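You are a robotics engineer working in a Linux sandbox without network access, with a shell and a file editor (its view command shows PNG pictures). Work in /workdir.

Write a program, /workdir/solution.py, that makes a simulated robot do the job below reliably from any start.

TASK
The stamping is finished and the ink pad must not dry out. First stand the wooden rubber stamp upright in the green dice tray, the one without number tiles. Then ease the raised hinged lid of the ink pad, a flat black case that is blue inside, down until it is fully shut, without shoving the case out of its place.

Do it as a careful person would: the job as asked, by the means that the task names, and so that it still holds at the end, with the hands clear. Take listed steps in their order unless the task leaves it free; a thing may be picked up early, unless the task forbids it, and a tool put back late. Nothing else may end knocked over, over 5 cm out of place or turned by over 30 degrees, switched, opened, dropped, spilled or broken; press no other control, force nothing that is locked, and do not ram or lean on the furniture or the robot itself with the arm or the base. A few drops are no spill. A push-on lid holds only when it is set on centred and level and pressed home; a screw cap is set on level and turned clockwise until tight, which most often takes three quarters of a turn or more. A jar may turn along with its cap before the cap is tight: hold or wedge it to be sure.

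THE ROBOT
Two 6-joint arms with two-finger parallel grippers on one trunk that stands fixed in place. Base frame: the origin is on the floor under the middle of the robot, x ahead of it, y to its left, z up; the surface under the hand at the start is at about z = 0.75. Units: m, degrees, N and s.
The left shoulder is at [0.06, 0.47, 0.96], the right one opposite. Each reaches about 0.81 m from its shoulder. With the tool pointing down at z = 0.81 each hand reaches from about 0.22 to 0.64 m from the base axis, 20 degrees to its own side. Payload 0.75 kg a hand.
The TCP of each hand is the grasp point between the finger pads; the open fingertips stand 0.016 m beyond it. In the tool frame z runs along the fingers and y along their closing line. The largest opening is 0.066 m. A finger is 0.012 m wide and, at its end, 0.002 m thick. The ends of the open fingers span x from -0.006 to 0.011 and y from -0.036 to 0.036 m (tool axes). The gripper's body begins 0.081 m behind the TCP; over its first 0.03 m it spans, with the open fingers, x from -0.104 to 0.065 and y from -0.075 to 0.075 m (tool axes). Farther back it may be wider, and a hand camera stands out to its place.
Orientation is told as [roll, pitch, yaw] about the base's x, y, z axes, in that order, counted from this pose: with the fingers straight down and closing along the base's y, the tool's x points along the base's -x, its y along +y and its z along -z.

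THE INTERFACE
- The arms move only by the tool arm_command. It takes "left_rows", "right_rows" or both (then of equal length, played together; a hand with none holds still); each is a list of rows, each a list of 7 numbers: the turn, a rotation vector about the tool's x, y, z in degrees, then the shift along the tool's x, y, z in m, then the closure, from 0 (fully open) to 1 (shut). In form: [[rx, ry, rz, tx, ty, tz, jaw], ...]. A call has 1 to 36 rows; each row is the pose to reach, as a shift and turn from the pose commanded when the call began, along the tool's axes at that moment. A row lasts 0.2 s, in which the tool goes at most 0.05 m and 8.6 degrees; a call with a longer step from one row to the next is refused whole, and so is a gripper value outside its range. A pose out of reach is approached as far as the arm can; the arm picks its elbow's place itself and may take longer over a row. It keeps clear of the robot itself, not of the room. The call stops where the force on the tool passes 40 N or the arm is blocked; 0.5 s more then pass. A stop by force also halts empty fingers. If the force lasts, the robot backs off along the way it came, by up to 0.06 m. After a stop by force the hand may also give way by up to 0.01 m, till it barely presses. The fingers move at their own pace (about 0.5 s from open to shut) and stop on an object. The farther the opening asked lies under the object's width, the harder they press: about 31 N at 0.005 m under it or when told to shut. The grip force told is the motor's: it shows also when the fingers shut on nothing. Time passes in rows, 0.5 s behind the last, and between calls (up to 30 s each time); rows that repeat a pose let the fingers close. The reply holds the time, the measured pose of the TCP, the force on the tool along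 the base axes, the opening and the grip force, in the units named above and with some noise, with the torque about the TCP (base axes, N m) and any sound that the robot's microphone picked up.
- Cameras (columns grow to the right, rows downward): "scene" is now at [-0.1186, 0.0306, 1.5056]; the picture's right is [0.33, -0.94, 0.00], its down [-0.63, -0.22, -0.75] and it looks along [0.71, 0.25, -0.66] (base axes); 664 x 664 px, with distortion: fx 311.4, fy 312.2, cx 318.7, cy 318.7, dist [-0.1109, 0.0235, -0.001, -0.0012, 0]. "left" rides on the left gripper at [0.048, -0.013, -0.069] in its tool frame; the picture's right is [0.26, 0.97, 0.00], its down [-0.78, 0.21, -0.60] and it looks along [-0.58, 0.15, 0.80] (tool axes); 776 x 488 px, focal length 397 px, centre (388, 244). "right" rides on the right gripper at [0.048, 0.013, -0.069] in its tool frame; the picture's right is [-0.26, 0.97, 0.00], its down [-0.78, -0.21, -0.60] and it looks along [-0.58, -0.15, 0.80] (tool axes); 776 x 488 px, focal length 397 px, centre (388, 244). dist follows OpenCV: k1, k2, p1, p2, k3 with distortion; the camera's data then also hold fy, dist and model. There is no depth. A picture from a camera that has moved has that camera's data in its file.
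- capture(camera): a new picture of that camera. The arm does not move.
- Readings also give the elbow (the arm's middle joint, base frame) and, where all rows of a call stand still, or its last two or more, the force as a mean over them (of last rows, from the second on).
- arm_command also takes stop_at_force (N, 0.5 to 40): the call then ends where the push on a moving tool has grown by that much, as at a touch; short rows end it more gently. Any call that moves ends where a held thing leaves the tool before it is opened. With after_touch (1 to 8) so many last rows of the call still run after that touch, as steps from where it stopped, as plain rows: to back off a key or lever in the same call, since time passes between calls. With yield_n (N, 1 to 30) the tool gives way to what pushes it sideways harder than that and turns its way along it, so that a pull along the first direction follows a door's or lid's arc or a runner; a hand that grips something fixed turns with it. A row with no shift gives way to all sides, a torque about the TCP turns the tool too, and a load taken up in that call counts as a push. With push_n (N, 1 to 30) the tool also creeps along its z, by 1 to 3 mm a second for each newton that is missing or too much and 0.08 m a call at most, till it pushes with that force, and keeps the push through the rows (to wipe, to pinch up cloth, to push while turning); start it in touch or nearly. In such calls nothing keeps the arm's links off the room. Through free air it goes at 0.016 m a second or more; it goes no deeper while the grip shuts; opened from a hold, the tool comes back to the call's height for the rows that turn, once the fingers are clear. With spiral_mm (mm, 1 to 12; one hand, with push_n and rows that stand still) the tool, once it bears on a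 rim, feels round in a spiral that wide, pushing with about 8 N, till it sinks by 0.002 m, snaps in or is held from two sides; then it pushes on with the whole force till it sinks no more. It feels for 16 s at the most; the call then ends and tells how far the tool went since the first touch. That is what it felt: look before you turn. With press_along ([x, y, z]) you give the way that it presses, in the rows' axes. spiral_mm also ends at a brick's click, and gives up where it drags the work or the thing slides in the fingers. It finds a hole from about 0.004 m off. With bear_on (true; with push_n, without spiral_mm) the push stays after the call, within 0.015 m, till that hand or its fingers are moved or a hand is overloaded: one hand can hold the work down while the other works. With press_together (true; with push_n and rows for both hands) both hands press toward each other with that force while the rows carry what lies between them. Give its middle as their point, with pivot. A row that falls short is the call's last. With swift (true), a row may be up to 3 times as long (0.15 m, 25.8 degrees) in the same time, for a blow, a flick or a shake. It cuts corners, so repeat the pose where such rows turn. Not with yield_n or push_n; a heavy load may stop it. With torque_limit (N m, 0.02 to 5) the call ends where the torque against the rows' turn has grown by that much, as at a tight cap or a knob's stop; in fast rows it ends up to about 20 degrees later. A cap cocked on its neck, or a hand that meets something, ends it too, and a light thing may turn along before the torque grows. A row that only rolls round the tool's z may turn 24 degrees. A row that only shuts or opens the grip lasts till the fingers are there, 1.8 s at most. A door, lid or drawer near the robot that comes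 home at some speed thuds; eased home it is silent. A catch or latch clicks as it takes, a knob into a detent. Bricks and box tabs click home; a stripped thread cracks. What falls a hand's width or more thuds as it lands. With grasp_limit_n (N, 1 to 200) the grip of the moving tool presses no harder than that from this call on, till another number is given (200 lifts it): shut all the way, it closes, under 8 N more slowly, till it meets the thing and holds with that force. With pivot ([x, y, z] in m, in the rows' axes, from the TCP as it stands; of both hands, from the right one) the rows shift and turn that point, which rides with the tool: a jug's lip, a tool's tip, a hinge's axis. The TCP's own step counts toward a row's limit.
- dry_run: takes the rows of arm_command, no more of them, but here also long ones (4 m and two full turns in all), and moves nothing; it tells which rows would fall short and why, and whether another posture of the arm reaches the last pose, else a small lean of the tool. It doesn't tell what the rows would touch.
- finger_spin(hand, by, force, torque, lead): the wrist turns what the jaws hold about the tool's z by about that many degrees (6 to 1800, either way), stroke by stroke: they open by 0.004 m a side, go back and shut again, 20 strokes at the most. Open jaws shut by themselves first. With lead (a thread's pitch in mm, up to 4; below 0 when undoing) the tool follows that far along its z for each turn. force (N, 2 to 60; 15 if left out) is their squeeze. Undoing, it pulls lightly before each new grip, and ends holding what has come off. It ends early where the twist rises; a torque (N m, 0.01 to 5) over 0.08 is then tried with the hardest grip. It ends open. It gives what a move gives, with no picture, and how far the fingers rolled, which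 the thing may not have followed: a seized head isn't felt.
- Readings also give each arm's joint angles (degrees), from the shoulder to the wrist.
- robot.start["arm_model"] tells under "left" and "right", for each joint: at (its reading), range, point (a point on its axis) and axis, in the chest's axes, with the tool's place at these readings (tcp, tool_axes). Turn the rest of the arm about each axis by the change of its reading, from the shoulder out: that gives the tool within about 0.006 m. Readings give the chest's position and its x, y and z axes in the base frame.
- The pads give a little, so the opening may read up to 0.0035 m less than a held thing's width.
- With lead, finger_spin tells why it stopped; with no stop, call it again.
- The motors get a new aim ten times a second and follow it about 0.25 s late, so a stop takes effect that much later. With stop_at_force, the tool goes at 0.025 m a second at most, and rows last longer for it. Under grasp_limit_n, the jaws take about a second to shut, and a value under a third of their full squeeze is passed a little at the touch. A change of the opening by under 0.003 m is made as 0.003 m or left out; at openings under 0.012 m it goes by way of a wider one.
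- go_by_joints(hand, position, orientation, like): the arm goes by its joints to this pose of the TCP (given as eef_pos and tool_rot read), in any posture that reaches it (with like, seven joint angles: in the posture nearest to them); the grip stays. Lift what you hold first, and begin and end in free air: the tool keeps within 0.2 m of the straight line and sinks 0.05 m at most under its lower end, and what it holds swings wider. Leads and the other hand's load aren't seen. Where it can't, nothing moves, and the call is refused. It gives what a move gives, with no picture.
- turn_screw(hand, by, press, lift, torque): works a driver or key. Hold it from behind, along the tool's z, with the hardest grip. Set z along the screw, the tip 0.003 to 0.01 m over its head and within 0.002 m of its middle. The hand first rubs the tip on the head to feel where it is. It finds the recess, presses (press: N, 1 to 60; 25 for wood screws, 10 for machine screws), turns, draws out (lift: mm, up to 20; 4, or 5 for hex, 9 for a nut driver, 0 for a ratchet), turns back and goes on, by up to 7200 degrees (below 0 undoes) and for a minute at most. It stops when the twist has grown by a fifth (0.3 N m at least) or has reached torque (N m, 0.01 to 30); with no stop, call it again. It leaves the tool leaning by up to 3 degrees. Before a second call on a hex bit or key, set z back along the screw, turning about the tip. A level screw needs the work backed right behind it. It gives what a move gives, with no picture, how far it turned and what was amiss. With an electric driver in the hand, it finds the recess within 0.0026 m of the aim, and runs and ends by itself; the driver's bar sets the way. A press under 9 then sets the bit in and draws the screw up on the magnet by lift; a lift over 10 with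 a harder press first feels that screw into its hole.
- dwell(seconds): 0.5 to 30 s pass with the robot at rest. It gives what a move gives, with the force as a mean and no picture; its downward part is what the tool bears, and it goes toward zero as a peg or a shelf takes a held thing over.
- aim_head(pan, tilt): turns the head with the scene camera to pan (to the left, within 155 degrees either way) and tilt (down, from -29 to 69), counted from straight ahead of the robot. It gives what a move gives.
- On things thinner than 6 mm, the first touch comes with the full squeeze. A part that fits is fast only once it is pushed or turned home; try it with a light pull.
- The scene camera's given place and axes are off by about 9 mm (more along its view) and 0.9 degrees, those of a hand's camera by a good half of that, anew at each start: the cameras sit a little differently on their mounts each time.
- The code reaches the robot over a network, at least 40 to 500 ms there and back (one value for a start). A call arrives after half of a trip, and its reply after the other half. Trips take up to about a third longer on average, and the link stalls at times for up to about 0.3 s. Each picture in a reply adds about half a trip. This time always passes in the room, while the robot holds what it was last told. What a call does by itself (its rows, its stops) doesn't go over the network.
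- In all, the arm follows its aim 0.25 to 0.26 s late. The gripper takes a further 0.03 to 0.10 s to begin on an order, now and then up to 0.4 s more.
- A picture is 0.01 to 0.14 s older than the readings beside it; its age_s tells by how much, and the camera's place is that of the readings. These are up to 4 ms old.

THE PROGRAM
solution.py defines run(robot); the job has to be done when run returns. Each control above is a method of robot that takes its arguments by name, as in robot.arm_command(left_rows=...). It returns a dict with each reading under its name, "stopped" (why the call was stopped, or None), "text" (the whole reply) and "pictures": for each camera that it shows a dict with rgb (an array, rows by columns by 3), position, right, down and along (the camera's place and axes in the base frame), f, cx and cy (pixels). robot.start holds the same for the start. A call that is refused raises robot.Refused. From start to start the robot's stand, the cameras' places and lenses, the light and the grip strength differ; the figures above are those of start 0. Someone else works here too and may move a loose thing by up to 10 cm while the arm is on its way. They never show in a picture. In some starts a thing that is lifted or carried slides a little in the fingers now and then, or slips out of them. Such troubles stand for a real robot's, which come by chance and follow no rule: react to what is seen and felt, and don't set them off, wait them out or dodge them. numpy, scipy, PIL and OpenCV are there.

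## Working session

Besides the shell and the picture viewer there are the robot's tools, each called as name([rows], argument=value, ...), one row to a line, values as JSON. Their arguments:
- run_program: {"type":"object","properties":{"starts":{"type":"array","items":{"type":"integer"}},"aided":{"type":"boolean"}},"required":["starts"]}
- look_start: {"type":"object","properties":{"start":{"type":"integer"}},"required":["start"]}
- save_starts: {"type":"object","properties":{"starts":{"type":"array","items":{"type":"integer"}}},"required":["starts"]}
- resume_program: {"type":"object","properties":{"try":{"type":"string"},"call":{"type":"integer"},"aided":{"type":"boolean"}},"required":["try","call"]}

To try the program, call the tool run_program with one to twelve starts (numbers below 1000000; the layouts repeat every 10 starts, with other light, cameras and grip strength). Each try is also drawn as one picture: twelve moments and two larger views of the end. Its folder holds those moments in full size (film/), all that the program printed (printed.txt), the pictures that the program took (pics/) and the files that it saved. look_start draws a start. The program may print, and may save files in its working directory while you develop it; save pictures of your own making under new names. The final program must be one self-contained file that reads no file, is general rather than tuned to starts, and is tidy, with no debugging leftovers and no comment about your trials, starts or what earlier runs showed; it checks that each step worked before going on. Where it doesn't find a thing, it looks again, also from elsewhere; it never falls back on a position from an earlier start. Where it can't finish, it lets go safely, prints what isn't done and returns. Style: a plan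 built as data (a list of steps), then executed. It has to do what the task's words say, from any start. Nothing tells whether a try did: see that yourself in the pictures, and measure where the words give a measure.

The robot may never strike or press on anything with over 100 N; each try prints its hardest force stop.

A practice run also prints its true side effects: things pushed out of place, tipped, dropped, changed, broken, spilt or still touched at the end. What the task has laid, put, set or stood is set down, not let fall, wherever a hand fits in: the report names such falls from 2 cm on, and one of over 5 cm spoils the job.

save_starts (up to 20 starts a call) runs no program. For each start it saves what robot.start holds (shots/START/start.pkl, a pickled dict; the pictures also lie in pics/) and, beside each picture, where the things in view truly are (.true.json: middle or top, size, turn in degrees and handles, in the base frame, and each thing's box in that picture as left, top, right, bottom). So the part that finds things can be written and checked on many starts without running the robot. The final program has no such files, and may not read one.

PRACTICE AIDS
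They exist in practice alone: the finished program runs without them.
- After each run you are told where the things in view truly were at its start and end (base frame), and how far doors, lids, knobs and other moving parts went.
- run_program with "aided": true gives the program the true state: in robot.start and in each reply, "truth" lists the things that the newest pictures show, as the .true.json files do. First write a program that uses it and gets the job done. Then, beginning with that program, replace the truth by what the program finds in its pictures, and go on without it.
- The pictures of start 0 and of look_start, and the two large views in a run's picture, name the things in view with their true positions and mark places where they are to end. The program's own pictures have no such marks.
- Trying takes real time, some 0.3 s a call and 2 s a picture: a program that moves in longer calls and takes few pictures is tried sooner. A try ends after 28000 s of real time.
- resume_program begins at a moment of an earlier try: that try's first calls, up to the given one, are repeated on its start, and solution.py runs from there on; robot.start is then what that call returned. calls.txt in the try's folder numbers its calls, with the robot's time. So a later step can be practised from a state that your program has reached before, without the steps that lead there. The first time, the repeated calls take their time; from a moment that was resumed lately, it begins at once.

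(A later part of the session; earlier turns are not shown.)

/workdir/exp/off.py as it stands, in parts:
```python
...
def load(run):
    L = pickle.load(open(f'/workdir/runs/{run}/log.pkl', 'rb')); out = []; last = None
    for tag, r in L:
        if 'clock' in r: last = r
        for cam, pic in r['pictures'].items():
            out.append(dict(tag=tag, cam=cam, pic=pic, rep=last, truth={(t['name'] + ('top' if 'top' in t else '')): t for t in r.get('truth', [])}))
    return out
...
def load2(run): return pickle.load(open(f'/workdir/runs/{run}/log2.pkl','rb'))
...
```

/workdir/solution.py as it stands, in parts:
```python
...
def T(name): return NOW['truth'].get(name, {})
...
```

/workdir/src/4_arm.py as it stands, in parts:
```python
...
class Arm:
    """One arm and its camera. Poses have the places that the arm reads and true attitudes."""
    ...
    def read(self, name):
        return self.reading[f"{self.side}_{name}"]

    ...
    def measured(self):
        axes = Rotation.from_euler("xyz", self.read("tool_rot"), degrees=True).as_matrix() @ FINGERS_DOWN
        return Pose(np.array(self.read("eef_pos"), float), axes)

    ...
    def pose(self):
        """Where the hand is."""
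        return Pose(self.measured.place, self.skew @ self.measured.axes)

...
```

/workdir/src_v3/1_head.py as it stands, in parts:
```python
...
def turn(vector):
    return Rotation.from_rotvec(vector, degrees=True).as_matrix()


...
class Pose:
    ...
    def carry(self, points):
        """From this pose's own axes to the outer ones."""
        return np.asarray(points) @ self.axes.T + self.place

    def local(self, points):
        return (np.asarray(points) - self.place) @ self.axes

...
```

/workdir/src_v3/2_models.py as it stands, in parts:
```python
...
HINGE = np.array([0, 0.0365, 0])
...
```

```bash
cd /workdir && python3 a43.py 042_start100 042_start201 042_start202 042_start31 042_start65 042_start73 2>&1 | cut -c1-250; python3 a31.py 042_start201 | tail -48 | cut -c1-150
```

```text
042 100 from 5.8 u 73.6->74.5 w_end -1.4 118s shove 2  65264.555#3.12.11.1.1
042 201 from 4.8 u 74.2->74.8 w_end 0.6  57s shove 2  61-367#673
042 202 from 4.7 u 72.8->74.6 w_end -0.7  64s shove 0  9.666333371
042 31 from 5.8 u 73.2->74.6 w_end -2.5 118s shove 1  5433232222#9221.12.12
042 65 from 5.8 u 73.7->74.9 w_end -1.7 101s shove 1  327952222233221254
042 73 from 5.6 u 73.5->74.7 w_end -2.7 116s shove 1  46422231211471661111
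share of travel below 2.5deg by step size {1: 0.12, 2: 0.15, 3: 0.19, 4: 0.03, 5: 0.04, 6: 0.15, 7: 0.17, 9: 0.07, 10: 0.08}
141 270 25 (71.2,6.9) 9.2 [-0.089] [ 0.   0.   0.1  0.3 -0.2 -0.4] [-0.66 -2.96 -4.95] 
142 275 25 (71.8,5.8) 8.5 [-0.089] [-0.1  0.1  0.1  0.1 -0.1 -0.2] [-0.36 -2.81 -4.44] 
143 281 25 (72.0,5.1) 8.0 [-0.089] [ 0.   0.   0.   0.2 -0.1 -0.3] [-0.64 -3.13 -4.28] 
144 287 25 (72.6,4.7) 7.2 [-0.089] [-0.1  0.1  0.1  0.   0.   0. ] [-0.48 -2.71 -4.12] 
145 292 25 (73.2,3.7) 6.2 [-0.089] [ 0.   0.1  0.1  0.2 -0.1 -0.2] [-0.29 -2.24 -3.39] 
146 298 25 (74.2,3.2) 4.8 [-0.089] [ 0.   0.   0.1  0.   0.   0. ] [-0.08 -1.39 -3.03] 
147 304 25 (74.4,2.9) 4.2 [-0.088] [ 0.  0.  0.  0.  0.  0.] [ 0.04 -1.18 -2.88] 
148 309 25 (74.0,2.9) 4.1 [-0.088] [ 0.   0.1 -0.1 -0.1  0.   0.2] [-0.23 -1.56 -3.02] 
149 315 25 (73.3,2.8) 4.2 [-0.088] [ 0.   0.  -0.1  0.   0.   0. ] [-0.12 -2.27 -3.07] 
150 321 25 (73.3,2.6) 3.9 [-0.087] [ 0.   0.1  0.   0.   0.  -0.1] [-0.3  -2.33 -3.01] 
151 326 25 (73.7,2.0) 3.3 [-0.087] [ 0.   0.   0.   0.  -0.1  0. ] [-0.29 -2.   -2.54] 
152 332 25 (73.9,1.6) 2.6 [-0.087] [ 0.   0.1  0.1  0.2  0.  -0.3] [-0.09 -1.83 -2.29] 
153 338 25 (74.2,1.3) 1.6 [-0.087] [ 0.   0.   0.1  0.1 -0.1 -0.2] [ 0.01 -1.56 -2.13] 
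154 343 25 (74.3,1.0) 1.0 [-0.087] [-0.1  0.1 -0.1  0.   0.   0. ] [-0.18 -1.47 -1.98] 
155 349 25 (74.7,0.8) 0.3 [-0.087] [-0.1  0.   0.   0.   0.   0. ] [-0.87 -1.09 -1.93] 
156 355 25 (74.8,0.6) -0.0 [-0.087] [ 0.  0.  0.  0.  0.  0.] [-0.99 -1.   -1.88] 
157 360 25 (74.8,0.5) -0.0 [-0.087] [ 0.   0.1  0.   0.   0.   0. ] [-1.32 -1.   -1.93] 
158 366 25 (75.1,0.0) -0.0 [-0.087] [ 0.   0.   0.1  0.   0.  -0.1] [-0.65 -0.7  -1.57] 
159 372 25 (75.4,-0.3) -0.0 [-0.087] [ 0.  0.  0.  0.  0.  0.] [-0.46 -0.48 -1.42] 
160 377 25 (75.0,-0.2) -0.0 [-0.087] [ 0.   0.  -0.1  0.   0.   0. ] [-0.66 -0.86 -1.67] 
161 383 25 (74.7,-0.2) -0.0 [-0.087] [ 0.  0.  0.  0.  0.  0.] [-0.68 -1.06 -1.82] 
162 389 25 (74.8,-0.4) -0.0 [-0.087] [ 0.  0.  0.  0.  0.  0.] [-0.49 -1.06 -1.77] 
163 394 25 (75.1,-0.8) -0.0 [-0.087] [ 0.1  0.1  0.   0.1  0.   0.1] [-0.39 -0.77 -1.52] 
164 400 25 (74.5,-0.7) -0.0 [-0.087] [ 0.   0.   0.   0.  -0.1  0. ] [-0.59 -1.26 -1.77] 
165 406 25 (74.5,-0.8) -0.0 [-0.087] [ 0.  0.  0.  0.  0.  0.] [-0.7  -1.28 -1.82] 
166 411 25 (74.0,-0.7) -0.0 [-0.087] [ 0.   0.  -0.1  0.   0.   0. ] [-0.41 -1.79 -2.07] 
167 417 25 (73.9,-0.9) -0.0 [-0.087] [ 0.1  0.1  0.   0.   0.   0. ] [-0.31 -1.93 -2.01] 
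168 423 25 (73.9,-1.2) -0.0 [-0.087] [ 0.   0.   0.1  0.1 -0.1  0. ] [-0.1  -1.98 -1.85] 
169 428 25 (74.5,-1.7) -0.0 [-0.087] [ 0.   0.   0.   0.   0.  -0.2] [ 0.11 -1.53 -1.49] 
170 434 25 (74.5,-1.8) -0.0 [-0.087] [-0.1  0.   0.   0.1  0.  -0.1] [-0.05 -1.46 -1.53] 
171 440 25 (74.4,-1.9) -0.0 [-0.087] [ 0.   0.1  0.   0.   0.   0. ] [-0.32 -1.59 -1.58] 
172 445 25 (74.4,-2.1) -0.0 [-0.087] [ 0.  0.  0.  0.  0.  0.] [-0.52 -1.63 -1.53] 
173 451 25 (74.4,-2.3) -0.0 [-0.087] [ 0.   0.   0.   0.  -0.1  0. ] [-0.53 -1.67 -1.47] 
174 457 25 (74.8,-2.4) -0.0 [-0.087] [ 0.   0.1  0.   0.   0.  -0.1] [-0.45 -1.41 -1.51] 
175 462 25 (75.3,-2.6) -0.0 [-0.087] [-0.1  0.   0.1  0.1  0.   0. ] [-0.36 -0.92 -1.46] 
176 468 25 (75.9,-3.2) -0.0 [-0.087] [-0.1  0.   0.   0.   0.1 -0.1] [-0.76 -0.43 -1.14] 
177 474 25 (75.8,-3.2) -0.0 [-0.087] [ 0.   0.   0.   0.1  0.  -0.4] [-0.92 -0.47 -1.43] 
178 480 25 (76.3,-3.5) -0.0 [-0.087] [ 0.   0.   0.1  0.  -0.1  0.1] [-0.81 -0.1  -1.42] 
179 485 25 (76.2,-3.6) -0.0 [-0.087] [ 0.   0.  -0.1  0.   0.   0. ] [-0.87 -0.16 -1.61] 
180 491 25 (75.7,-3.6) -0.0 [-0.087] [ 0.1  0.   0.   0.1  0.   0. ] [-0.64 -0.63 -1.9 ] 
181 496 25 (75.3,-3.3) -0.0 [-0.087] [ 0.   0.1  0.   0.   0.   0. ] [-0.63 -1.03 -2.48] 
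182 502 25 (75.1,-3.5) -0.0 [-0.087] [ 0.   0.   0.   0.  -0.1  0. ] [-0.72 -1.36 -2.55] 
183 508 25 (75.0,-3.6) -0.0 [-0.087] [ 0.   0.  -0.1  0.2  0.  -0.2] [-0.84 -1.63 -2.7 ] 
184 514 25 (75.1,-4.1) -0.0 [-0.087] [-0.1  0.1  0.1  0.3 -0.1 -0.5] [-0.97 -1.73 -2.42] 
185 518 19 (82.7,-3.3) -0.0 [-0.087] [-0.8 -0.7  1.2  0.6  0.  -1.1] [ 3.12  0.04  8.37] 
186 521 11 (91.7,12.8) -0.0 [-0.087] [-1.3 -3.1  1.4 -1.4  1.4  0.3] [ 0.93 -0.7   7.15] 
187 524 10 (102.8,25.9) -0.0 [-0.087] [-1.2 -3.   1.9 -1.   1.3  0.5] [ 0.33 -0.13  8.15] 
188 526 4 (116.5,18.7) -0.0 [-0.087] [ 0.1  0.   0.   0.1 -0.1 -0.2] [ 0.33 -0.53  7.95] 
```

```bash
cd /workdir && ls runs | grep -E "^03[3-9]|^040" | tr '\n' ' '; diff src_B/5_job.py src_v3/5_job.py; diff src_B/4_arm.py src_v3/4_arm.py; cat a41.py; python3 a43.py $(ls runs | grep -E "^03[56]_") | cut -c1-200
```

```text
033_start100 033_start101 033_start102 034_start100 034_start101 034_start102 034_start103 035_start60 035_start61 035_start62 035_start63 035_start65 035_start66 035_start67 035_start68 036_start31 036_start65 036_start68 036_start70 036_start71 036_start72 036_start73 036_start74 037_start65 038_start73 039_start73 040_start65 14c14,15
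< LOWERING = [(17, 0.012, 0.0003), (13, 0.010, 0.00025), (9, 0.0085, 0.0002), (5.5, 0.0075, 0.00015)]
---
> LOWERING = [(17, 0.012, 0.0003), (13, 0.010, 0.00025), (9, 0.0085, 0.00015),
>             (5.5, 0.0073, 0.00006), (1.5, 0.0065, 0.00006), (-1, 0.004, 0.00006)]
280,283c281,285
<         guesses = [replace(self.pad.shifted(rise * slack * Z), lid=lid + more) for rise in (-1, 0, 1) for more in (-4, 0, 4)]
<         matches = [fit(view, ink_pad, replace(self.pad, lid=lid), slack, skew=0.3, lid=6, start=start,
<                        reaches=(16, 10, 6, 4, 3)) for start in search(view, ink_pad, guesses, 3 * slack, slack / 2, keep=5)]
<         best = best_of(matches, support=0.6, count=100)
---
>         guesses = [replace(self.pad.shifted(rise * slack * Z), lid=lid + more)
>                    for rise in (-1, 0, 1) for more in (-4, 0, 4)]
>         starts = search(view, ink_pad, guesses, 3 * slack, slack / 2, keep=5)
>         best = best_of([fit(view, ink_pad, replace(self.pad, lid=lid), slack, skew=0.3, lid=6, start=start,
>                             reaches=(16, 10, 6, 4, 3)) for start in starts], support=0.6, count=100)
314a317
>         """The lid rests on the lower finger and cannot be left, so where a look fails the last fit serves."""
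315a319
>         arm.heard = ""
324,326c328
<             arm.creep_down(self.at_lid(angle, depth, aside).place, speed)
<         arm.settle()  # this takes the lid down its last few degrees
<         arm.creep_down(self.at_lid(-1, 0.004, aside).place, 0.00008)
---
>             arm.creep(self.at_lid(angle, depth, aside).place, speed)
331a334,335
>         if "thud" in arm.heard:
>             print("The lid came home with a thud.")
32a33
>         self.heard = ""
88a90
>             self.heard += self.reading.get("heard") or ""
119,120c121,122
<     def creep_down(self, place, speed):
<         """Inch toward that place till its height is reached or the hand is held up.
---
>     def creep(self, place, speed):
>         """Inch on till that place is passed or the hand is held up.
123a126
>         course = unit(place - self.pose.place)
126c129
<             if rest[2] > -0.001 or norm(self.aim.place - self.pose.place) > 0.018:
---
>             if rest @ course < 0.001 or norm(self.aim.place - self.pose.place) > 0.018:
129,133d131
< 
<     def settle(self):
<         """Let the soft joints catch up with their command, which they do without any jerk."""
<         for _ in range(4):
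<             self.reading = self.robot.dwell(seconds=30)
exec(open('exp/off.py').read()); exec(open('src/4_arm.py').read())
for d in sys.argv[1:]:
    L=load2(d); pad=None
    class R: start=L[0][4]
    arm=Arm(R,'right'); out=[]
    for i,(kind,step,name,kw,rep) in enumerate(L):
        if kind=='fit' and 'pad' in name and kw['ok'] and (pad is None or 'shut' not in step): pad=Pose(kw['place'],kw['axes']); arm.skew=kw['skew']
        if kind=='call' and name=='arm_command' and 'ease' in step:
            arm.reading=rep
            t=pad.local(arm.pose.carry(np.array([.004,0,.019])-Y*arm.read('gripper_width')/2))-HINGE
            lid=[x['now'] for x in rep.get('truth') or [] if x['name']=='ink pad lid']
            if lid and lid[0]<4.5 and (not out or out[-1][0]>.05): out.append((lid[0],-t[1]*1e3,t[2]*1e3,bool(rep.get('heard'))))
    if out:
        print(d,'u0 %.1f w_end %.1f'%(out[0][1],out[-1][2]),' '.join('%.1f/%+d%s'%(l,round((u-out[0][1])*10),'*'*h) for l,u,w,h in out[-14:]))
035 60 from 5.7 u 72.7->74.3 w_end -2.0  50s shove 1  75#43332222121121111111
035 61 from 5.9 u 72.6->74.4 w_end -1.4  55s shove 0  89#7212121212112111111
035 62 from 5.5 u 73.2->74.0 w_end -2.4  72s shove 0  624633323122212121111111111
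035 63 from 5.6 u 72.7->73.9 w_end -2.1  61s shove 0  754822221221212111211111111
035 65 from 5.9 u 70.0->79.6 w_end 5.0 187s shove -2  ...1..1..................................................................................#
035 66 from 5.2 u 72.8->73.8 w_end -1.0  41s shove 0  9#84812111132
035 67 from 5.9 u 72.2->74.3 w_end -2.7  52s shove 0  5##212122222221221121111
035 68 from 5.4 u 72.6->74.5 w_end -3.7 140s shove 1  4211......................1.......................233323222212112111111111113
036 31 from 5.8 u 73.1->75.0 w_end -2.7 156s shove 1  4.1..11.11.11.11.11.11.1.11.1.11.1.1.1.1.1.1..1111.11.1.1.1..1...1...1....1.....32344
036 65 from 5.4 u 73.7->75.3 w_end -1.0  38s shove 0  563444333232222*2211
036 68 from 5.7 u 73.2->74.8 w_end -1.9  73s shove 0  6#43322212111111111111.111.1.11.1.1.1.1
036 70 from 5.6 u 72.9->75.0 w_end -2.0  55s shove 0  ##34322221112111111.1111.11
036 71 from 5.0 u 73.5->74.6 w_end -1.4  43s shove 0  4##1.1.133323212.1.1
036 72 from 5.4 u 73.1->75.1 w_end -2.0  75s shove 0  8342322221211211111.111.111.1.1.1.1.1.1..1.1
036 73 from 5.5 u 73.4->74.9 w_end -2.4  78s shove 0  64332222212112111111111.111.11.11.1.1.1.1.1.1
036 74 from 5.9 u 73.2->74.4 w_end -2.1  69s shove 1  757521121121111112212111111111.111
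share of travel below 2.5deg by step size {1: 0.54, 2: 0.32, 3: 0.09, 4: 0.03, 8: 0.02}
```

```bash
cd /workdir && ls -t exp | head -8; for f in $(ls -t exp/*.py | head -4); do echo "--- $f"; cat $f | head -60; done; tail -75 runs/036_start65/calls.txt | cut -c1-100 | head -30; cat runs/037_start65/printed.txt | head -60; cat runs/040_start65/printed.txt | head -60
```

```text
e21.py
e20.py
e19.py
e17.py
dbg.py
e18.py
e16.py
e15.py
--- exp/e21.py

def settle(self):
    t0 = self.reading['clock']; FINE.append((t0, T('ink pad lid')['now'], self.read('joint angles'), self.read('eef_pos'), T('ink pad')['centre']))
    while self.reading['clock'] - t0 < 121:
        self.reading = self.robot.dwell(seconds=1 if T('ink pad lid')['now'] > .05 else min(30, max(.5, 121 - self.reading['clock'] + t0)))
        FINE.append((self.reading['clock'], T('ink pad lid')['now'], self.read('joint angles'), self.read('eef_pos'), T('ink pad')['centre']))
    pickle.dump(FINE, open('fine.pkl', 'wb'))
FINE = []
Arm.settle = settle
--- exp/e20.py

QUIET = True
VARIANTS = {
 'A': [(13, .010, .00025), (9, .0085, .00015), (5.5, .0073, .00006), (1.5, .0065, .00006), (-1, .004, .00006)],
 'B': [(13, .0105, .00025), (9, .0095, .0002), (5.5, .009, .00015), 120, (1.5, .0065, .00006), (-1, .004, .00006)],
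 'D': [(13, .010, .00025), (9, .0085, .00015), (5.5, .0073, .00015), (1.5, .0065, .00015), (-1, .004, .00015)],
}
ORDER = 'ABD'; REPEATS = 15
class Landed(Exception): pass
def lower_lid(self):
    arm = self.arm; spy = self.robot; lidnow = lambda: T('ink pad lid')['now']; state = {}
    spy.dry_run = lambda **kw: {'text': ''}
    keep = spy.keep
    def watch(name, kw, rep):
        before = lidnow(); keep(name, kw, rep); LOG.clear()
        if state.get('on') and 'right_joint angles' in rep:
            q = np.array(rep['right_joint angles']); state['trace'].append((name[0], rep['clock'], lidnow(), q, bool(rep.get('heard')), rep['right_eef_pos']))
            if rep.get('heard'): state['thud'] = (name[0], before)
            if lidnow() < .05: state['on'] = False; state['by'] = name[0]; raise Landed
    spy.keep = watch
    def send(poses):
        for first in range(0, len(poses), ROWS_A_CALL):
            part = poses[first:first + ROWS_A_CALL]; changes = [arm.commanded.inverse @ pose for pose in part]
            rows = np.array([[*turn_vector(c.axes), *c.place, 1 - arm.gap / WIDEST] for c in changes]); arm.commanded = part[-1]
            arm.reading = spy.arm_command(right_rows=rows.tolist())
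    arm.send = send
    for gap in (0.022, 0.026, 0.030, 0.034): arm.set_gap(gap)
    aside = arm.read("gripper_width") / 2
    self.track_pad(26); arm.nudge(self.at_lid(22, 0.0135, aside), 0.003); self.track_pad(19, slack=0.001)
    arm.creep(self.at_lid(17, .012, aside).place, .0003)
    res = []; first = int(abs(spy.start['left_eef_pos'][0]) * 1e4)
    for k in range(REPEATS):
        v = ORDER[(k + first) % len(ORDER)]; state.update(on=True, trace=[], thud=None, by=None); y0 = T('ink pad')['centre'][1]; fr = []
        try:
            for stage in VARIANTS[v]:
                if isinstance(stage, int):
                    fr.append(lidnow())
                    for _ in range(stage // 10): arm.reading = spy.dwell(seconds=10)
                    fr.append(lidnow())
                elif callable(stage): stage(self, aside)
                else:
                    if stage[0] > 8: self.track_pad(stage[0] + 2, slack=0.001)
                    arm.creep(self.at_lid(stage[0], stage[1], aside).place, stage[2])
        except Landed: pass
        state['on'] = False
        dy = T('ink pad')['centre'][1] - y0
        res.append(dict(v=v, thud=state['thud'], by=state['by'], trace=state['trace'], fr=fr, dy=dy)); pickle.dump(res, open('land.pkl', 'wb'))
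        if k == REPEATS - 1 or T('ink pad')['centre'][1] - T('dice tray')['centre'][1] > -.175: break
        arm.reading = spy.dwell(seconds=.5)
        self.pad = self.pad.shifted(dy * Y)
        arm.glide(*[self.at_lid(a, d, aside) for a, d in ((4, .008), (10, .009), (16, .011), (23, .013))], speed=.002)
        if lidnow() < 12: print('lost', k, lidnow()); break
        self.track_pad(lidnow(), slack=0.002)
        arm.nudge(self.at_lid(19, .0125, aside), .003); self.track_pad(lidnow(), slack=0.001)
        arm.creep(self.at_lid(17, .012, aside).place, .0003)
    print(' '.join(r['v'] + ('*' if r['thud'] else '') for r in res))
    arm.glide(arm.pose.shifted(0.008 * -self.pad.axes[:, 1]), speed=0.003)
    arm.glide(arm.pose.shifted(-0.02 * self.pad.axes[:, 1] + 0.03 * Z), speed=0.015, stride=0.02)
    arm.set_gap(WIDEST); self.pad = replace(self.pad, lid=0.0)
Job.lower_lid = lower_lid
--- exp/e19.py

# fine sampling of the landing: one-row calls
def creep(self, place, speed):
    if speed > .0001: return _creep(self, place, speed)
    course = unit(place - self.pose.place); seq = []
    for _ in range(400):
        rest = place - self.pose.place
        if rest @ course < 0.001 or norm(self.aim.place - self.pose.place) > 0.018: break
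        t0 = self.reading['clock']; dt = NOW.get('dt', .8)
        pose = self.commanded.shifted(dt * speed * .9 * unit(rest)); ch = self.commanded.inverse @ pose
        self.reading = self.robot.arm_command(right_rows=[[0, 0, 0, *ch.place.tolist(), 1 - self.gap / WIDEST]]); self.commanded = pose
        NOW['dt'] = min(self.reading['clock'] - t0, 1.5)
        FINE.append((self.reading['clock'], T('ink pad lid')['now'], self.read('joint angles'), self.read('eef_pos'), self.read('wrist_force')))
        if T('ink pad lid')['now'] < .05: break
    pickle.dump(FINE, open('fine.pkl', 'wb'))
FINE = []
_creep = Arm.creep; Arm.creep = creep
--- exp/e17.py

_mp = make_plan
def make_plan(job):
    rng = np.random.default_rng(int(abs(job.robot.start['left_eef_pos'][0]) * 1e4 + abs(job.robot.start['right_wrist_force'][0]) * 10))
    done = set()
    def shift(name, lo=0.015):
        a = rng.uniform(0, 6.28); r = rng.uniform(lo, 0.1) if rng.random() < .6 else rng.uniform(lo, .035)
        d = r * np.array([np.cos(a), np.sin(a), 0]); print('# FAKE', name, (d * 1e3).round()[:2])
        setattr(job, name, getattr(job, name).shifted(d))
        if name == 'tray': job.felt_place = job.felt_place + d
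    def slip():
        arm = job.arm; print('# FAKE slip')
        arm.glide(arm.pose.shifted(.015 * Z), speed=.02, stride=.02)
        arm.set_gap(.05); arm.glide(arm.pose.shifted(.05 * Z), speed=.03, stride=.03); arm.set_gap(0)
    after = {'calibrate the hand camera': lambda: shift('pad'), 'find the stamp': lambda: shift('stamp'), 'grip the stamp': slip,
             'find the lid': lambda: shift('pad')}
    count = {}
    def wrap(step):
        def action():
            step.action(); count[step.name] = count.get(step.name, 0) + 1
            if step.name in after and count[step.name] == 1: after[step.name]()
            if step.name == 'grip the stamp' and count[step.name] == 2: shift('tray')
        return replace(step, action=action)
    return [wrap(s) for s in _mp(job)]
199 217.9 s arm_command
200 217.9 s capture
201 218.2 s dry_run
202 223.8 s arm_command
203 223.8 s dry_run
204 229.4 s arm_command
205 229.4 s capture
206 229.8 s dry_run
207 235.3 s arm_command
208 235.4 s dry_run
209 240.9 s arm_command
210 241.0 s dry_run
211 246.5 s arm_command
212 246.6 s dry_run
213 252.1 s arm_command
214 252.2 s dry_run
215 257.8 s arm_command
216 257.8 s dry_run
217 263.4 s arm_command
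218 263.4 s dry_run
219 269.0 s arm_command
220 269.0 s dry_run
221 274.6 s arm_command
222 274.6 s dry_run
223 280.2 s arm_command
224 280.2 s dry_run
225 285.8 s arm_command
226 287.3 s dwell
227 288.9 s dwell
228 290.4 s dwell
4.1 3.8 3.5 3.3 3.0 2.8 2.6 2.4 2.2 2.0 1.8 1.6 1.5 1.3 1.1 1.0 0.9 0.7 0.6*THUD* 0.5 0.4 0.3 0.1 0.0 311.0
3.3[-0.5 -0.9] 2.6[-0.7 -1.4] 2.4[-0.5 -1.6] 2.2[-0.4 -2.1] 2.0[-0.3 -2.5] 1.7[ 0.1 -2.6] 1.6[ 0.4 -2.9] 1.5[ 0.8 -3.1] 1.4[ 1.4 -3. ] 1.3[ 1.8 -3.2] 1.2[ 2.1 -3.7] 1.0[ 2.5 -3.9] 1.0[ 3.3 -3.9] 0.8[ 3.4 -4.1] 0.7[ 3.9 -4.2] 0.5[ 4.2 -4.5] 0.4[ 4.4 -4.9] 0.2[ 4.6 -5.2] 0.0[ 5.  -5.4] 391.4
```

```bash
cd /workdir && ls runs/040_start65 runs/037_start65; cat runs/040_start65/solution.py 2>/dev/null | head -50; cat runs/038_start73/printed.txt runs/039_start73/printed.txt; python3 a31.py 036_start65 | tail -22 | cut -c1-150; python3 - <<'E'
import pickle,numpy as np
np.set_printoptions(precision=2,suppress=True,linewidth=200)
F=pickle.load(open('runs/036_start65/fine.pkl','rb'))
for t,l,q,p,c in F[:32]: print('%.1f'%t,l,np.array(q)[[0,1,3,4,5,6]],(np.array(p)-F[0][3])*1e3,c)
E
```

```text
runs/037_start65:
calls.txt
film
film.png
printed.txt
solution.py

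runs/040_start65:
calls.txt
film
film.png
printed.txt
solution.py
import numpy as np
from scipy.spatial.transform import Rotation
def run(robot):
    out=[]
    def note(r):
        lid=[t['now'] for t in r['truth'] if t['name']=='ink pad lid'][0]
        out.append('%.1f%s%s'%(lid,'*THUD*' if r.get('heard') else '',np.round((np.array(r['right_eef_pos'])-robot.start['right_eef_pos'])[1:]*1e3,1))); return lid
    R=Rotation.from_euler('xyz',robot.start['right_tool_rot'],degrees=True).as_matrix()@np.diag([-1.,1,-1])
    for k in range(40):
        d=R.T@np.array([0,.00008,-.00002])*.2
        r=robot.arm_command(right_rows=[[0,0,0,*(d*i),1-.034/.066] for i in range(1,26)])
        if note(r)<.05: break
    print(' '.join(out), r['clock'])
1.2 1.2 1.2 1.3 1.3 1.3 1.3 1.3 1.3 1.3 1.3 1.3 1.4 1.4 1.4 1.4 1.4 1.4 1.4 1.4 1.4 1.4 1.4 1.4 1.4 1.4 1.4 1.4 1.4 1.4 1.4 1.4 1.4 1.4 1.4 1.4 1.3 1.3 1.3 1.3 1.3 1.3 1.3 1.3 1.3 1.3 1.3 1.3 1.3 1.3 1.3 1.3 1.3 1.3 1.3 1.3 1.3 1.3 1.2 1.2 1.2 1.2 1.2 1.2 1.2 1.2 1.2 1.2 1.2 1.2 1.2 1.2 1.2 1.2 1.1 1.1 1.1 1.1 1.1 1.1 1.1 1.1 1.1 1.1 1.1 1.1 1.1 1.1 1.1 1.1 1.0 396.2
1.2 1.0 -0.0 305.2
127 212 25 (68.1,14.0) 16.0 [-0.09] [ 0.   0.2  0.   0.3 -0.1 -0.4] [-2.89 -2.04 -4.65] 
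128 218 25 (68.1,12.6) 14.6 [-0.089] [-0.3  0.2  0.2  1.1 -0.2 -1.5] [-3.44 -2.41 -4.62] 
   fit lid 13.3 [ 0.71  0.77  0.05]
131 224 25 (69.9,11.0) 13.1 [-0.089] [ 0.   0.2  0.   0.1  0.  -0.2] [-2.86 -2.11 -4.12] 
132 229 25 (71.0,9.5) 11.4 [-0.089] [-0.1  0.1  0.1  0.2  0.  -0.3] [-2.01 -1.59 -3.67] 
   fit lid 10.2 [ 0.12  0.14  0.07]
135 235 25 (71.3,8.8) 10.7 [-0.089] [-0.1  0.1  0.   0.1  0.  -0.3] [-2.23 -1.92 -3.97] 
136 241 25 (71.6,8.0) 9.9 [-0.089] [ 0.   0.2  0.1  0.3 -0.1 -0.3] [-1.93 -1.9  -4.07] 
137 246 25 (72.0,6.7) 9.1 [-0.089] [-0.1  0.1  0.   0.2 -0.1 -0.3] [-1.75 -1.86 -3.66] 
138 252 25 (72.9,5.1) 7.9 [-0.089] [-0.1  0.2  0.   0.1  0.  -0.1] [-1.86 -1.45 -2.89] 
139 258 25 (73.0,4.6) 7.5 [-0.089] [ 0.   0.1  0.   0.1 -0.1 -0.1] [-1.98 -1.56 -3.11] 
140 263 25 (73.1,4.1) 7.0 [-0.089] [ 0.   0.1  0.   0.2 -0.1 -0.3] [-1.93 -1.67 -3.33] 
141 269 25 (73.7,3.6) 6.0 [-0.089] [-0.1  0.   0.1  0.1  0.  -0.3] [-2.17 -1.29 -3.54] 
142 275 25 (73.7,2.7) 5.4 [-0.089] [-0.1  0.2 -0.1  0.  -0.1  0. ] [-2.49 -1.4  -3.38] 
143 280 25 (73.7,2.2) 4.9 [-0.089] [ 0.   0.   0.   0.2 -0.1 -0.1] [-2.73 -1.56 -3.6 ] 
144 286 25 (73.5,1.9) 4.3 [-0.089] [ 0.   0.1  0.   0.3 -0.1 -0.5] [-2.96 -1.97 -3.98] 
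166 413 25 (75.9,-3.5) -0.0 [-0.089] [-0.1  0.7  0.1  0.  -0.2 -0.1] [-2.44  0.24  1.13] 
167 419 25 (75.9,-3.8) -0.0 [-0.089] [ 0.   0.   0.1  0.2  0.   0. ] [-2.    0.15  1.04] 
168 423 19 (82.0,-3.9) -0.0 [-0.089] [-0.7 -0.4  0.8  0.3  0.  -1.3] [ 0.62 -0.05 10.11] 
169 426 11 (91.2,12.1) -0.0 [-0.089] [-1.2 -3.   1.4 -1.5  1.6  0.7] [-0.51  0.08  9.68] 
170 428 10 (100.7,27.0) -0.0 [-0.089] [-1.  -3.2  1.7 -1.2  1.4  0.4] [-0.   -0.98  8.86] 
171 430 4 (115.4,20.2) -0.0 [-0.089] [ 0.  -0.2  0.2  0.   0.   0. ] [ 0.4  -0.48  8.56] 
285.8 4.3 [ 44.9  28.7 112.3  40.9  29.6   6.4] [0. 0. 0.] [0.32, -0.089, 0.756]
287.3 4.0 [ 44.9  28.8 112.4  40.9  29.6   6.4] [ 0.  -0.2 -0.3] [0.32, -0.089, 0.756]
288.9 3.6 [ 44.9  28.8 112.4  40.9  29.6   6.4] [ 0.  -0.3 -0.7] [0.32, -0.089, 0.756]
290.4 3.2 [ 44.9  28.8 112.4  40.9  29.6   6.4] [ 0.  -0.5 -0.9] [0.32, -0.089, 0.756]
292.0 2.8 [ 44.9  28.8 112.4  40.9  29.6   6.3] [ 0.  -0.6 -1.1] [0.32, -0.089, 0.756]
293.5 2.5 [ 44.9  28.8 112.4  41.   29.5   6.3] [ 0.1 -0.8 -1.2] [0.32, -0.089, 0.756]
295.1 2.2 [ 44.8  28.9 112.4  41.   29.5   6.3] [ 0.1 -0.9 -1.4] [0.32, -0.089, 0.756]
296.6 1.9 [ 44.8  28.9 112.5  41.   29.5   6.3] [ 0.1 -1.  -1.6] [0.32, -0.089, 0.756]
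298.1 1.7 [ 44.8  28.9 112.5  41.   29.5   6.3] [ 0.1 -1.2 -1.8] [0.32, -0.089, 0.756]
299.7 1.4 [ 44.8  28.9 112.5  41.   29.5   6.3] [ 0.1 -1.3 -1.9] [0.32, -0.089, 0.756]
301.2 1.2 [ 44.8  28.9 112.5  41.   29.5   6.3] [ 0.1 -1.4 -2.1] [0.32, -0.089, 0.756]
302.8 1.0 [ 44.8  29.  112.5  41.   29.5   6.3] [ 0.2 -1.5 -2.2] [0.32, -0.089, 0.756]
304.3 0.8 [ 44.8  29.  112.5  41.   29.5   6.3] [ 0.1 -1.5 -2.5] [0.32, -0.089, 0.756]
305.9 0.6 [ 44.8  29.  112.5  41.   29.5   6.3] [ 0.1 -1.5 -2.6] [0.32, -0.089, 0.756]
307.4 0.4 [ 44.8  29.  112.5  41.   29.5   6.3] [ 0.1 -1.6 -2.8] [0.32, -0.089, 0.756]
309.0 0.2 [ 44.8  29.  112.5  41.   29.4   6.3] [ 0.1 -1.6 -2.9] [0.32, -0.089, 0.756]
310.5 0.1 [ 44.8  29.  112.5  41.   29.4   6.3] [ 0.1 -1.7 -3. ] [0.32, -0.089, 0.756]
312.1 -0.0 [ 44.8  29.1 112.5  41.   29.4   6.3] [ 0.2 -1.8 -3. ] [0.32, -0.089, 0.756]
342.6 -0.0 [ 44.8  29.2 112.4  41.   29.4   6.3] [-0.2 -1.9 -4.2] [0.32, -0.089, 0.756]
373.2 -0.0 [ 44.8  29.3 112.4  41.   29.4   6.3] [-0.4 -2.2 -5. ] [0.32, -0.089, 0.756]
403.7 -0.0 [ 44.8  29.4 112.4  41.   29.5   6.3] [-0.5 -2.3 -5.4] [0.32, -0.089, 0.756]
407.4 -0.0 [ 44.8  29.4 112.4  41.   29.5   6.3] [-0.5 -2.3 -5.4] [0.32, -0.089, 0.756]
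```

```bash
cd /workdir && cat > exp/r1.py <<'E'
import numpy as np
from scipy.spatial.transform import Rotation
BACK=np.array(@BACK@)*1e-3
def run(robot):
    out=[]
    def note(r):
        lid=[t['now'] for t in r['truth'] if t['name']=='ink pad lid'][0]
        out.append((r['clock'],lid,bool(r.get('heard')),*((np.array(r['right_eef_pos'])-robot.start['right_eef_pos'])[1:]*1e3))); return lid
    R=Rotation.from_euler('xyz',robot.start['right_tool_rot'],degrees=True).as_matrix()@np.diag([-1.,1,-1])
    d=R.T@BACK
    note(robot.arm_command(right_rows=[[0,0,0,*(d*i/3),1-.034/.066] for i in range(1,4)]))
    for k in range(60):
        if note(robot.dwell(seconds=4))<.05: break
    print(' '.join('%.1f%s'%(o[1],'*THUD*'*o[2]) for o in out)); print([np.round(o,1).tolist() for o in out if .1<o[1]<1.1][::max(1,len(out)//12)])
E
sed 's/@BACK@/[0,0.6,1.2]/' exp/r1.py > solution.py; grep -n "^22[4-7] " runs/036_start65/calls.txt
```

```text
224:224 280.2 s dry_run
225:225 285.8 s arm_command
226:226 287.3 s dwell
227:227 288.9 s dwell
```

resume_program(try="036_start65", call=226, aided=true)

```text
start 65: the program ran to its end; ended at 379 s after 21 calls; force stops 0; side effects: ink pad lid is still touched; picture: runs/043_start65/film.png
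truly, at the start (base frame, m): rubber stamp middle [0.32, -0.09, 0.801], turned 0.0 degrees; dice tray top [0.35, 0.12, 0.756], turned -2.0 degrees; ink pad lid middle [0.32, -0.036, 0.792], turned to 111.3 degrees (shut 0.0, open 150.0); dice tray middle [0.35, 0.12, 0.769], turned 0.0 degrees; ink pad middle [0.32, -0.09, 0.756], turned 0.0 degrees; dice tower middle [0.33, -0.56, 0.865], turned -90.0 degrees; blue die middle [0.611, 0.127, 0.759], turned -83.0 degrees; blue die middle [0.612, 0.108, 0.759], turned -86.0 degrees; pen cap middle [0.601, 0.224, 0.756], turned 77.0 degrees; folded card leaf middle [0.601, 0.253, 0.764], turned to 0.6 degrees (shut -50.0, open 120.0); folded card middle [0.608, 0.251, 0.75], turned -104.0 degrees; card box right tab middle [0.674, -0.156, 0.76], turned to 80.0 degrees (shut 90.0, open 95.0); black sketch pen middle [0.609, 0.281, 0.755], turned 77.0 degrees; card box tongue middle [0.694, -0.136, 0.769], turned to -7.0 degrees (shut 0.0, open 95.0); card box flap middle [0.693, -0.135, 0.758], turned to 37.0 degrees (shut 0.0, open 90.0)
truly, at the end (base frame, m): rubber stamp middle [0.382, 0.129, 0.795], turned 8.0 degrees; dice tray top [0.35, 0.12, 0.756], turned -2.0 degrees; ink pad lid middle [0.32, -0.089, 0.764], turned to 0.0 degrees (shut 0.0, open 150.0); ink pad middle [0.32, -0.088, 0.756], turned 0.0 degrees; dice tray middle [0.35, 0.12, 0.769], turned 0.0 degrees; blue die middle [0.612, 0.108, 0.759], turned -86.0 degrees; card box tongue middle [0.694, -0.136, 0.769], turned to -7.0 degrees (shut 0.0, open 95.0); blue die middle [0.611, 0.127, 0.759], turned -83.0 degrees; card box middle [0.724, -0.177, 0.76], turned -144.0 degrees; playing card middle [0.707, 0.116, 0.771], turned -83.0 degrees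; dice tower middle [0.33, -0.56, 0.865], turned -90.0 degrees
truly, parts that move: ink pad lid turns from 0 (shut) to 150 (open) degrees: 111.3 at the start, 0 to 111.3 on the way, 0 at the end; folded card leaf turns from -50 (shut) to 120 (open) degrees: 0.6 at the start, 0.6 to 0.6 on the way, 0.6 at the end; card box right tab turns from 90 (shut) to 95 (open) degrees: 80 at the start, 80 to 80 on the way, 80 at the end; card box tongue turns from 0 (shut) to 95 (open) degrees: -7 at the start, -7 to -7 on the way, -7 at the end; card box flap turns from 0 (shut) to 90 (open) degrees: 37 at the start, 37 to 37 on the way, 37 at the end
3.5 2.6 2.5 2.4 2.3 2.2 2.0 1.9 1.7 1.6 1.4 1.3 1.2 1.0 0.8 0.6 0.4 0.3 0.2 0.1 0.0
[[347.6, 1.0, 0.0, -0.7, -2.6], [352.1, 0.8, 0.0, -0.8, -2.7], [356.7, 0.6, 0.0, -0.9, -2.8], [361.2, 0.4, 0.0, -1.0, -2.9], [365.8, 0.3, 0.0, -1.0, -3.0], [370.3, 0.2, 0.0, -1.0, -3.1]]
```

```bash
cd /workdir; sed 's/@BACK@/[0,0.2,0.4]/' exp/r1.py > solution.py
```

```text
(no output)
```

resume_program(try="036_start65", call=226, aided=true)

```text
start 65: the program ran to its end; ended at 352 s after 15 calls; force stops 0; side effects: none; picture: runs/044_start65/film.png
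truly, at the start (base frame, m): rubber stamp middle [0.32, -0.09, 0.801], turned 0.0 degrees; dice tray top [0.35, 0.12, 0.756], turned -2.0 degrees; ink pad lid middle [0.32, -0.036, 0.792], turned to 111.3 degrees (shut 0.0, open 150.0); dice tray middle [0.35, 0.12, 0.769], turned 0.0 degrees; ink pad middle [0.32, -0.09, 0.756], turned 0.0 degrees; dice tower middle [0.33, -0.56, 0.865], turned -90.0 degrees; blue die middle [0.611, 0.127, 0.759], turned -83.0 degrees; blue die middle [0.612, 0.108, 0.759], turned -86.0 degrees; pen cap middle [0.601, 0.224, 0.756], turned 77.0 degrees; folded card leaf middle [0.601, 0.253, 0.764], turned to 0.6 degrees (shut -50.0, open 120.0); folded card middle [0.608, 0.251, 0.75], turned -104.0 degrees; card box right tab middle [0.674, -0.156, 0.76], turned to 80.0 degrees (shut 90.0, open 95.0); black sketch pen middle [0.609, 0.281, 0.755], turned 77.0 degrees; card box tongue middle [0.694, -0.136, 0.769], turned to -7.0 degrees (shut 0.0, open 95.0); card box flap middle [0.693, -0.135, 0.758], turned to 37.0 degrees (shut 0.0, open 90.0)
truly, at the end (base frame, m): rubber stamp middle [0.382, 0.129, 0.795], turned 8.0 degrees; dice tray top [0.35, 0.12, 0.756], turned -2.0 degrees; ink pad lid middle [0.32, -0.089, 0.764], turned to -0.0 degrees (shut 0.0, open 150.0); ink pad middle [0.32, -0.089, 0.756], turned 0.0 degrees; dice tray middle [0.35, 0.12, 0.769], turned 0.0 degrees; blue die middle [0.612, 0.108, 0.759], turned -86.0 degrees; card box tongue middle [0.694, -0.136, 0.769], turned to -7.0 degrees (shut 0.0, open 95.0); blue die middle [0.611, 0.127, 0.759], turned -83.0 degrees; card box middle [0.724, -0.177, 0.76], turned -144.0 degrees; playing card middle [0.707, 0.116, 0.771], turned -83.0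 degrees; dice tower middle [0.33, -0.56, 0.865], turned -90.0 degrees
truly, parts that move: ink pad lid turns from 0 (shut) to 150 (open) degrees: 111.3 at the start, -0 to 111.3 on the way, -0 at the end; folded card leaf turns from -50 (shut) to 120 (open) degrees: 0.6 at the start, 0.6 to 0.6 on the way, 0.6 at the end; card box right tab turns from 90 (shut) to 95 (open) degrees: 80 at the start, 80 to 80 on the way, 80 at the end; card box tongue turns from 0 (shut) to 95 (open) degrees: -7 at the start, -7 to -7 on the way, -7 at the end; card box flap turns from 0 (shut) to 90 (open) degrees: 37 at the start, 37 to 37 on the way, 37 at the end
3.7 3.1 2.6 2.0 1.6 1.2 1.0 0.9 0.8 0.6 0.5 0.3 0.2 0.1 -0.0
[[315.8, 1.0, 0.0, -1.3, -2.1], [320.3, 0.9, 0.0, -1.2, -2.3], [324.9, 0.8, 0.0, -1.3, -2.5], [329.4, 0.6, 0.0, -1.0, -2.7], [333.9, 0.5, 0.0, -1.0, -2.9], [338.5, 0.3, 0.0, -1.0, -3.0], [343.0, 0.2, 0.0, -1.0, -3.1]]
```

```bash
cd /workdir; cat > a44.py <<'E'
exec(open('exp/off.py').read()); exec(open('src/4_arm.py').read())
np.set_printoptions(precision=1, suppress=True, linewidth=200, sign=' ')
for d in sys.argv[1:]:
    L=load2(d); pad=None
    class R: start=L[0][4]
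    arm=Arm(R,'right'); cmd=arm.measured; out=[]
    for i,(kind,step,name,kw,rep) in enumerate(L):
        if kind=='fit' and 'pad' in name and kw['ok'] and (pad is None or 'shut' not in step): pad=Pose(kw['place'],kw['axes']); arm.skew=kw['skew']
        if kind=='call' and name=='arm_command' and 'right_rows' in kw:
            r=np.array(kw['right_rows'][-1]); cmd=cmd@Pose(r[3:6],turn(r[:3]))
        if kind=='call' and name in('arm_command','dwell') and 'ease' in step:
            arm.reading=rep
            t=pad.local(arm.pose.carry(np.array([.004,0,.019])-Y*arm.read('gripper_width')/2))-HINGE
            T={x['name']:x for x in rep.get('truth') or []}
            out.append((name=='dwell',rep['clock'],T['ink pad lid']['now'],-t[1]*1e3,t[2]*1e3,*((cmd.place-arm.measured.place)*1e3),T['ink pad']['centre'][1]*1e3))
    a=np.array(out); k=np.flatnonzero(a[:,0]); k=k[:np.argmax(np.r_[np.diff(k),9]>1)+1]; f=a[k[0]-1]; e=a[k[-1]]; s=a[k]
    c=a[np.argmax(a[:,2]<.6)]
    w=lambda t: np.interp(f[1]+t,s[:,1],s[:,4]); u=lambda t: np.interp(f[1]+t,s[:,1],s[:,3])
    print(d,'frz lid %.1f u %.1f w %.1f'%tuple(f[2:5]),'lead',f[5:8],'| dw',np.array([w(t)-f[4] for t in (10,20,40,80,120)]),'du',np.array([u(t)-f[3] for t in (10,20,40,120)]),'off',e[5:8],'| cross t %.0f u %.1f w %.1f'%(c[1]-f[1],c[3],c[4]))
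E
python3 a44.py $(ls runs | grep -E "^03[56]_")
```

```text
035_start60 frz lid 3.5 u 73.1 w 1.0 lead [-0.8 -2.1 -5.6] | dw [-1.2 -2.1 -3.2 -4.2 -4.5] du [ 0.5  1.1  1.2  1.5] off [ 1.  -0.7 -1. ] | cross t 25 u 74.2 w -1.5
035_start61 frz lid 2.4 u 73.5 w 0.7 lead [-1.8 -1.5 -5.1] | dw [-0.8 -1.5 -2.4 -3.5 -4.1] du [ 0.3  0.4  1.   1.6] off [-1.1  0.  -0.9] | cross t 23 u 74.0 w -1.0
035_start62 frz lid 3.7 u 73.0 w 0.5 lead [-1.9 -1.8 -5.8] | dw [-1.1 -1.7 -2.7 -3.8 -4.5] du [ 0.5  0.8  1.   1.7] off [-0.8 -0.2 -1.2] | cross t 36 u 73.9 w -2.0
035_start63 frz lid 3.2 u 73.3 w 0.8 lead [-1.4 -2.5 -4.6] | dw [-1.3 -2.1 -3.  -4.3 -4.9] du [ 0.3  0.5  0.7  1. ] off [-0.7 -1.6  0.4] | cross t 29 u 73.8 w -1.7
035_start65 frz lid 5.7 u 70.5 w 6.4 lead [ -8.3  -7.9 -14.4] | dw [-0.  -0.1  0.   0.   0. ] du [ 0.2  0.4  0.5  0.7] off [ -8.3  -7.3 -14.5] | cross t 126 u 79.6 w 5.0
035_start66 frz lid 1.2 u 73.4 w 0.3 lead [-2.8 -1.4 -4.5] | dw [-0.9 -1.8 -3.1 -4.  -4.7] du [-0.1  0.5  0.8  1.1] off [-1.2 -0.4  0.3] | cross t 10 u 73.3 w -0.5
035_start67 frz lid 3.3 u 73.2 w 0.7 lead [-1.1 -1.4 -5.6] | dw [-1.1 -2.  -3.5 -4.6 -5.3] du [ 0.3  0.8  1.1  1.4] off [-0.7  0.  -0.3] | cross t 28 u 74.1 w -2.3
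035_start68 frz lid 5.0 u 72.6 w 0.8 lead [-1.2 -2.5 -6.1] | dw [-0.6 -0.5 -0.3 -0.4 -3.8] du [ 0.3  0.  -0.3  1.5] off [-0.7 -1.1 -2.2] | cross t 121 u 74.2 w -3.0
036_start31 frz lid 5.4 u 73.2 w 1.8 lead [-2.1 -1.6 -3.1] | dw [-0.3 -1.  -2.  -3.3 -3.8] du [-0.  -0.1 -0.1  0.6] off [-1.6 -1.1  0.8] | cross t 145 u 74.7 w -2.6
036_start65 frz lid 4.3 u 73.5 w 1.9 lead [-3. -2. -4.] | dw [-1.5 -2.6 -3.5 -4.7 -5.3] du [ 1.   1.6  1.9  2.4] off [-2.5  0.3  1.4] | cross t 22 u 75.1 w -0.8
036_start68 frz lid 4.1 u 73.6 w 1.7 lead [-1.  -1.8 -4.9] | dw [-1.2 -1.9 -3.  -3.9 -4.4] du [ 0.7  0.8  1.   1.4] off [-0.4 -0.5 -0.4] | cross t 46 u 74.7 w -1.5
036_start70 frz lid 3.5 u 73.6 w 1.3 lead [ 0.1 -0.6 -3.8] | dw [-1.  -2.  -3.  -4.2 -4.5] du [ 0.8  1.   1.1  1.5] off [ 0.7  0.8  0.8] | cross t 33 u 74.7 w -1.4
036_start71 frz lid 2.4 u 73.8 w 0.8 lead [-1.4 -0.6 -4.8] | dw [-1.  -1.9 -2.8 -4.  -4.5] du [ 0.4  0.9  0.8  1.4] off [-0.7  0.7 -0.2] | cross t 17 u 74.6 w -0.9
036_start72 frz lid 4.6 u 73.4 w 1.6 lead [-1.1 -2.5 -4.3] | dw [-1.  -2.  -2.6 -3.6 -3.7] du [ 0.7  1.2  1.3  1.5] off [-0.2 -1.1 -0.5] | cross t 51 u 75.0 w -1.6
036_start73 frz lid 4.9 u 73.6 w 1.7 lead [-2.9 -0.1 -4.5] | dw [-1.4 -2.3 -3.2 -4.2 -4.7] du [ 0.5  0.5  1.1  1.6] off [-1.7  1.4  0.3] | cross t 56 u 74.7 w -2.3
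036_start74 frz lid 3.5 u 73.4 w 1.1 lead [-1.  -1.8 -5.3] | dw [-0.9 -1.8 -3.  -4.  -4.4] du [ 0.3  0.3  1.   1.3] off [-0.2 -0.6 -0.8] | cross t 37 u 74.3 w -1.8
```

```bash
cd /workdir && cat > exp/r2.py <<'E'
import numpy as np, pickle
from scipy.spatial.transform import Rotation
def run(robot):
    R=Rotation.from_euler('xyz',robot.start['right_tool_rot'],degrees=True).as_matrix()@np.diag([-1.,1,-1])
    def go(d,n): return robot.arm_command(right_rows=[[0,0,0,*(R.T@np.array(d)*1e-3*i/n),1-.034/.066] for i in range(1,n+1)])
    go([0,-10,0],10); go([0,-5,45],20); go([0,0,-14],30)
    for _ in range(5): r=robot.dwell(seconds=30)
    L=[]
    for k in range(18):
        p0=np.array(r['right_eef_pos']); q0=np.array(r['right_joint angles']); row=[]
        r=go([0,0,-1.4],1); row.append(r)
        for s in (1,3,6,12,30,30,30): r=robot.dwell(seconds=s); row.append(r)
        L.append((p0,q0,[(x['clock'],x['right_eef_pos'],x['right_joint angles'],x['right_tool_rot']) for x in row]))
    pickle.dump(L,open('steps.pkl','wb'))
E
cp exp/r2.py solution.py; sed -n '243,250p' runs/036_start65/calls.txt
```

```text
243 342.6 s dwell
244 373.2 s dwell
245 403.7 s dwell
246 407.4 s dwell
247 407.4 s dry_run
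248 413.0 s arm_command
249 413.0 s dry_run
250 418.6 s arm_command
```

resume_program(try="036_start65", call=246, aided=false)

```text
start 65: the program ran to its end; ended at 2673 s after 152 calls; force stops 0; side effects: none; picture: runs/045_start65/film.png
truly, at the start (base frame, m): rubber stamp middle [0.32, -0.09, 0.801], turned 0.0 degrees; dice tray top [0.35, 0.12, 0.756], turned -2.0 degrees; ink pad lid middle [0.32, -0.036, 0.792], turned to 111.3 degrees (shut 0.0, open 150.0); dice tray middle [0.35, 0.12, 0.769], turned 0.0 degrees; ink pad middle [0.32, -0.09, 0.756], turned 0.0 degrees; dice tower middle [0.33, -0.56, 0.865], turned -90.0 degrees; blue die middle [0.611, 0.127, 0.759], turned -83.0 degrees; blue die middle [0.612, 0.108, 0.759], turned -86.0 degrees; pen cap middle [0.601, 0.224, 0.756], turned 77.0 degrees; folded card leaf middle [0.601, 0.253, 0.764], turned to 0.6 degrees (shut -50.0, open 120.0); folded card middle [0.608, 0.251, 0.75], turned -104.0 degrees; card box right tab middle [0.674, -0.156, 0.76], turned to 80.0 degrees (shut 90.0, open 95.0); black sketch pen middle [0.609, 0.281, 0.755], turned 77.0 degrees; card box tongue middle [0.694, -0.136, 0.769], turned to -7.0 degrees (shut 0.0, open 95.0); card box flap middle [0.693, -0.135, 0.758], turned to 37.0 degrees (shut 0.0, open 90.0)
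truly, at the end (base frame, m): rubber stamp middle [0.382, 0.129, 0.795], turned 8.0 degrees; dice tray top [0.35, 0.12, 0.756], turned -2.0 degrees; ink pad lid middle [0.32, -0.09, 0.764], turned to -0.0 degrees (shut 0.0, open 150.0); ink pad middle [0.32, -0.089, 0.756], turned 0.0 degrees; dice tray middle [0.35, 0.12, 0.769], turned 0.0 degrees; card box tongue middle [0.694, -0.136, 0.769], turned to -7.0 degrees (shut 0.0, open 95.0); blue die middle [0.612, 0.108, 0.759], turned -86.0 degrees; blue die middle [0.611, 0.127, 0.759], turned -83.0 degrees; card box middle [0.724, -0.177, 0.76], turned -144.0 degrees; dice tower middle [0.33, -0.56, 0.865], turned -90.0 degrees
truly, parts that move: ink pad lid turns from 0 (shut) to 150 (open) degrees: 111.3 at the start, -0 to 111.3 on the way, -0 at the end; folded card leaf turns from -50 (shut) to 120 (open) degrees: 0.6 at the start, 0.6 to 0.6 on the way, 0.6 at the end; card box right tab turns from 90 (shut) to 95 (open) degrees: 80 at the start, 80 to 80 on the way, 80 at the end; card box tongue turns from 0 (shut) to 95 (open) degrees: -7 at the start, -7 to -7 on the way, -7 at the end; card box flap turns from 0 (shut) to 90 (open) degrees: 37 at the start, 37 to 37 on the way, 37 at the end
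```

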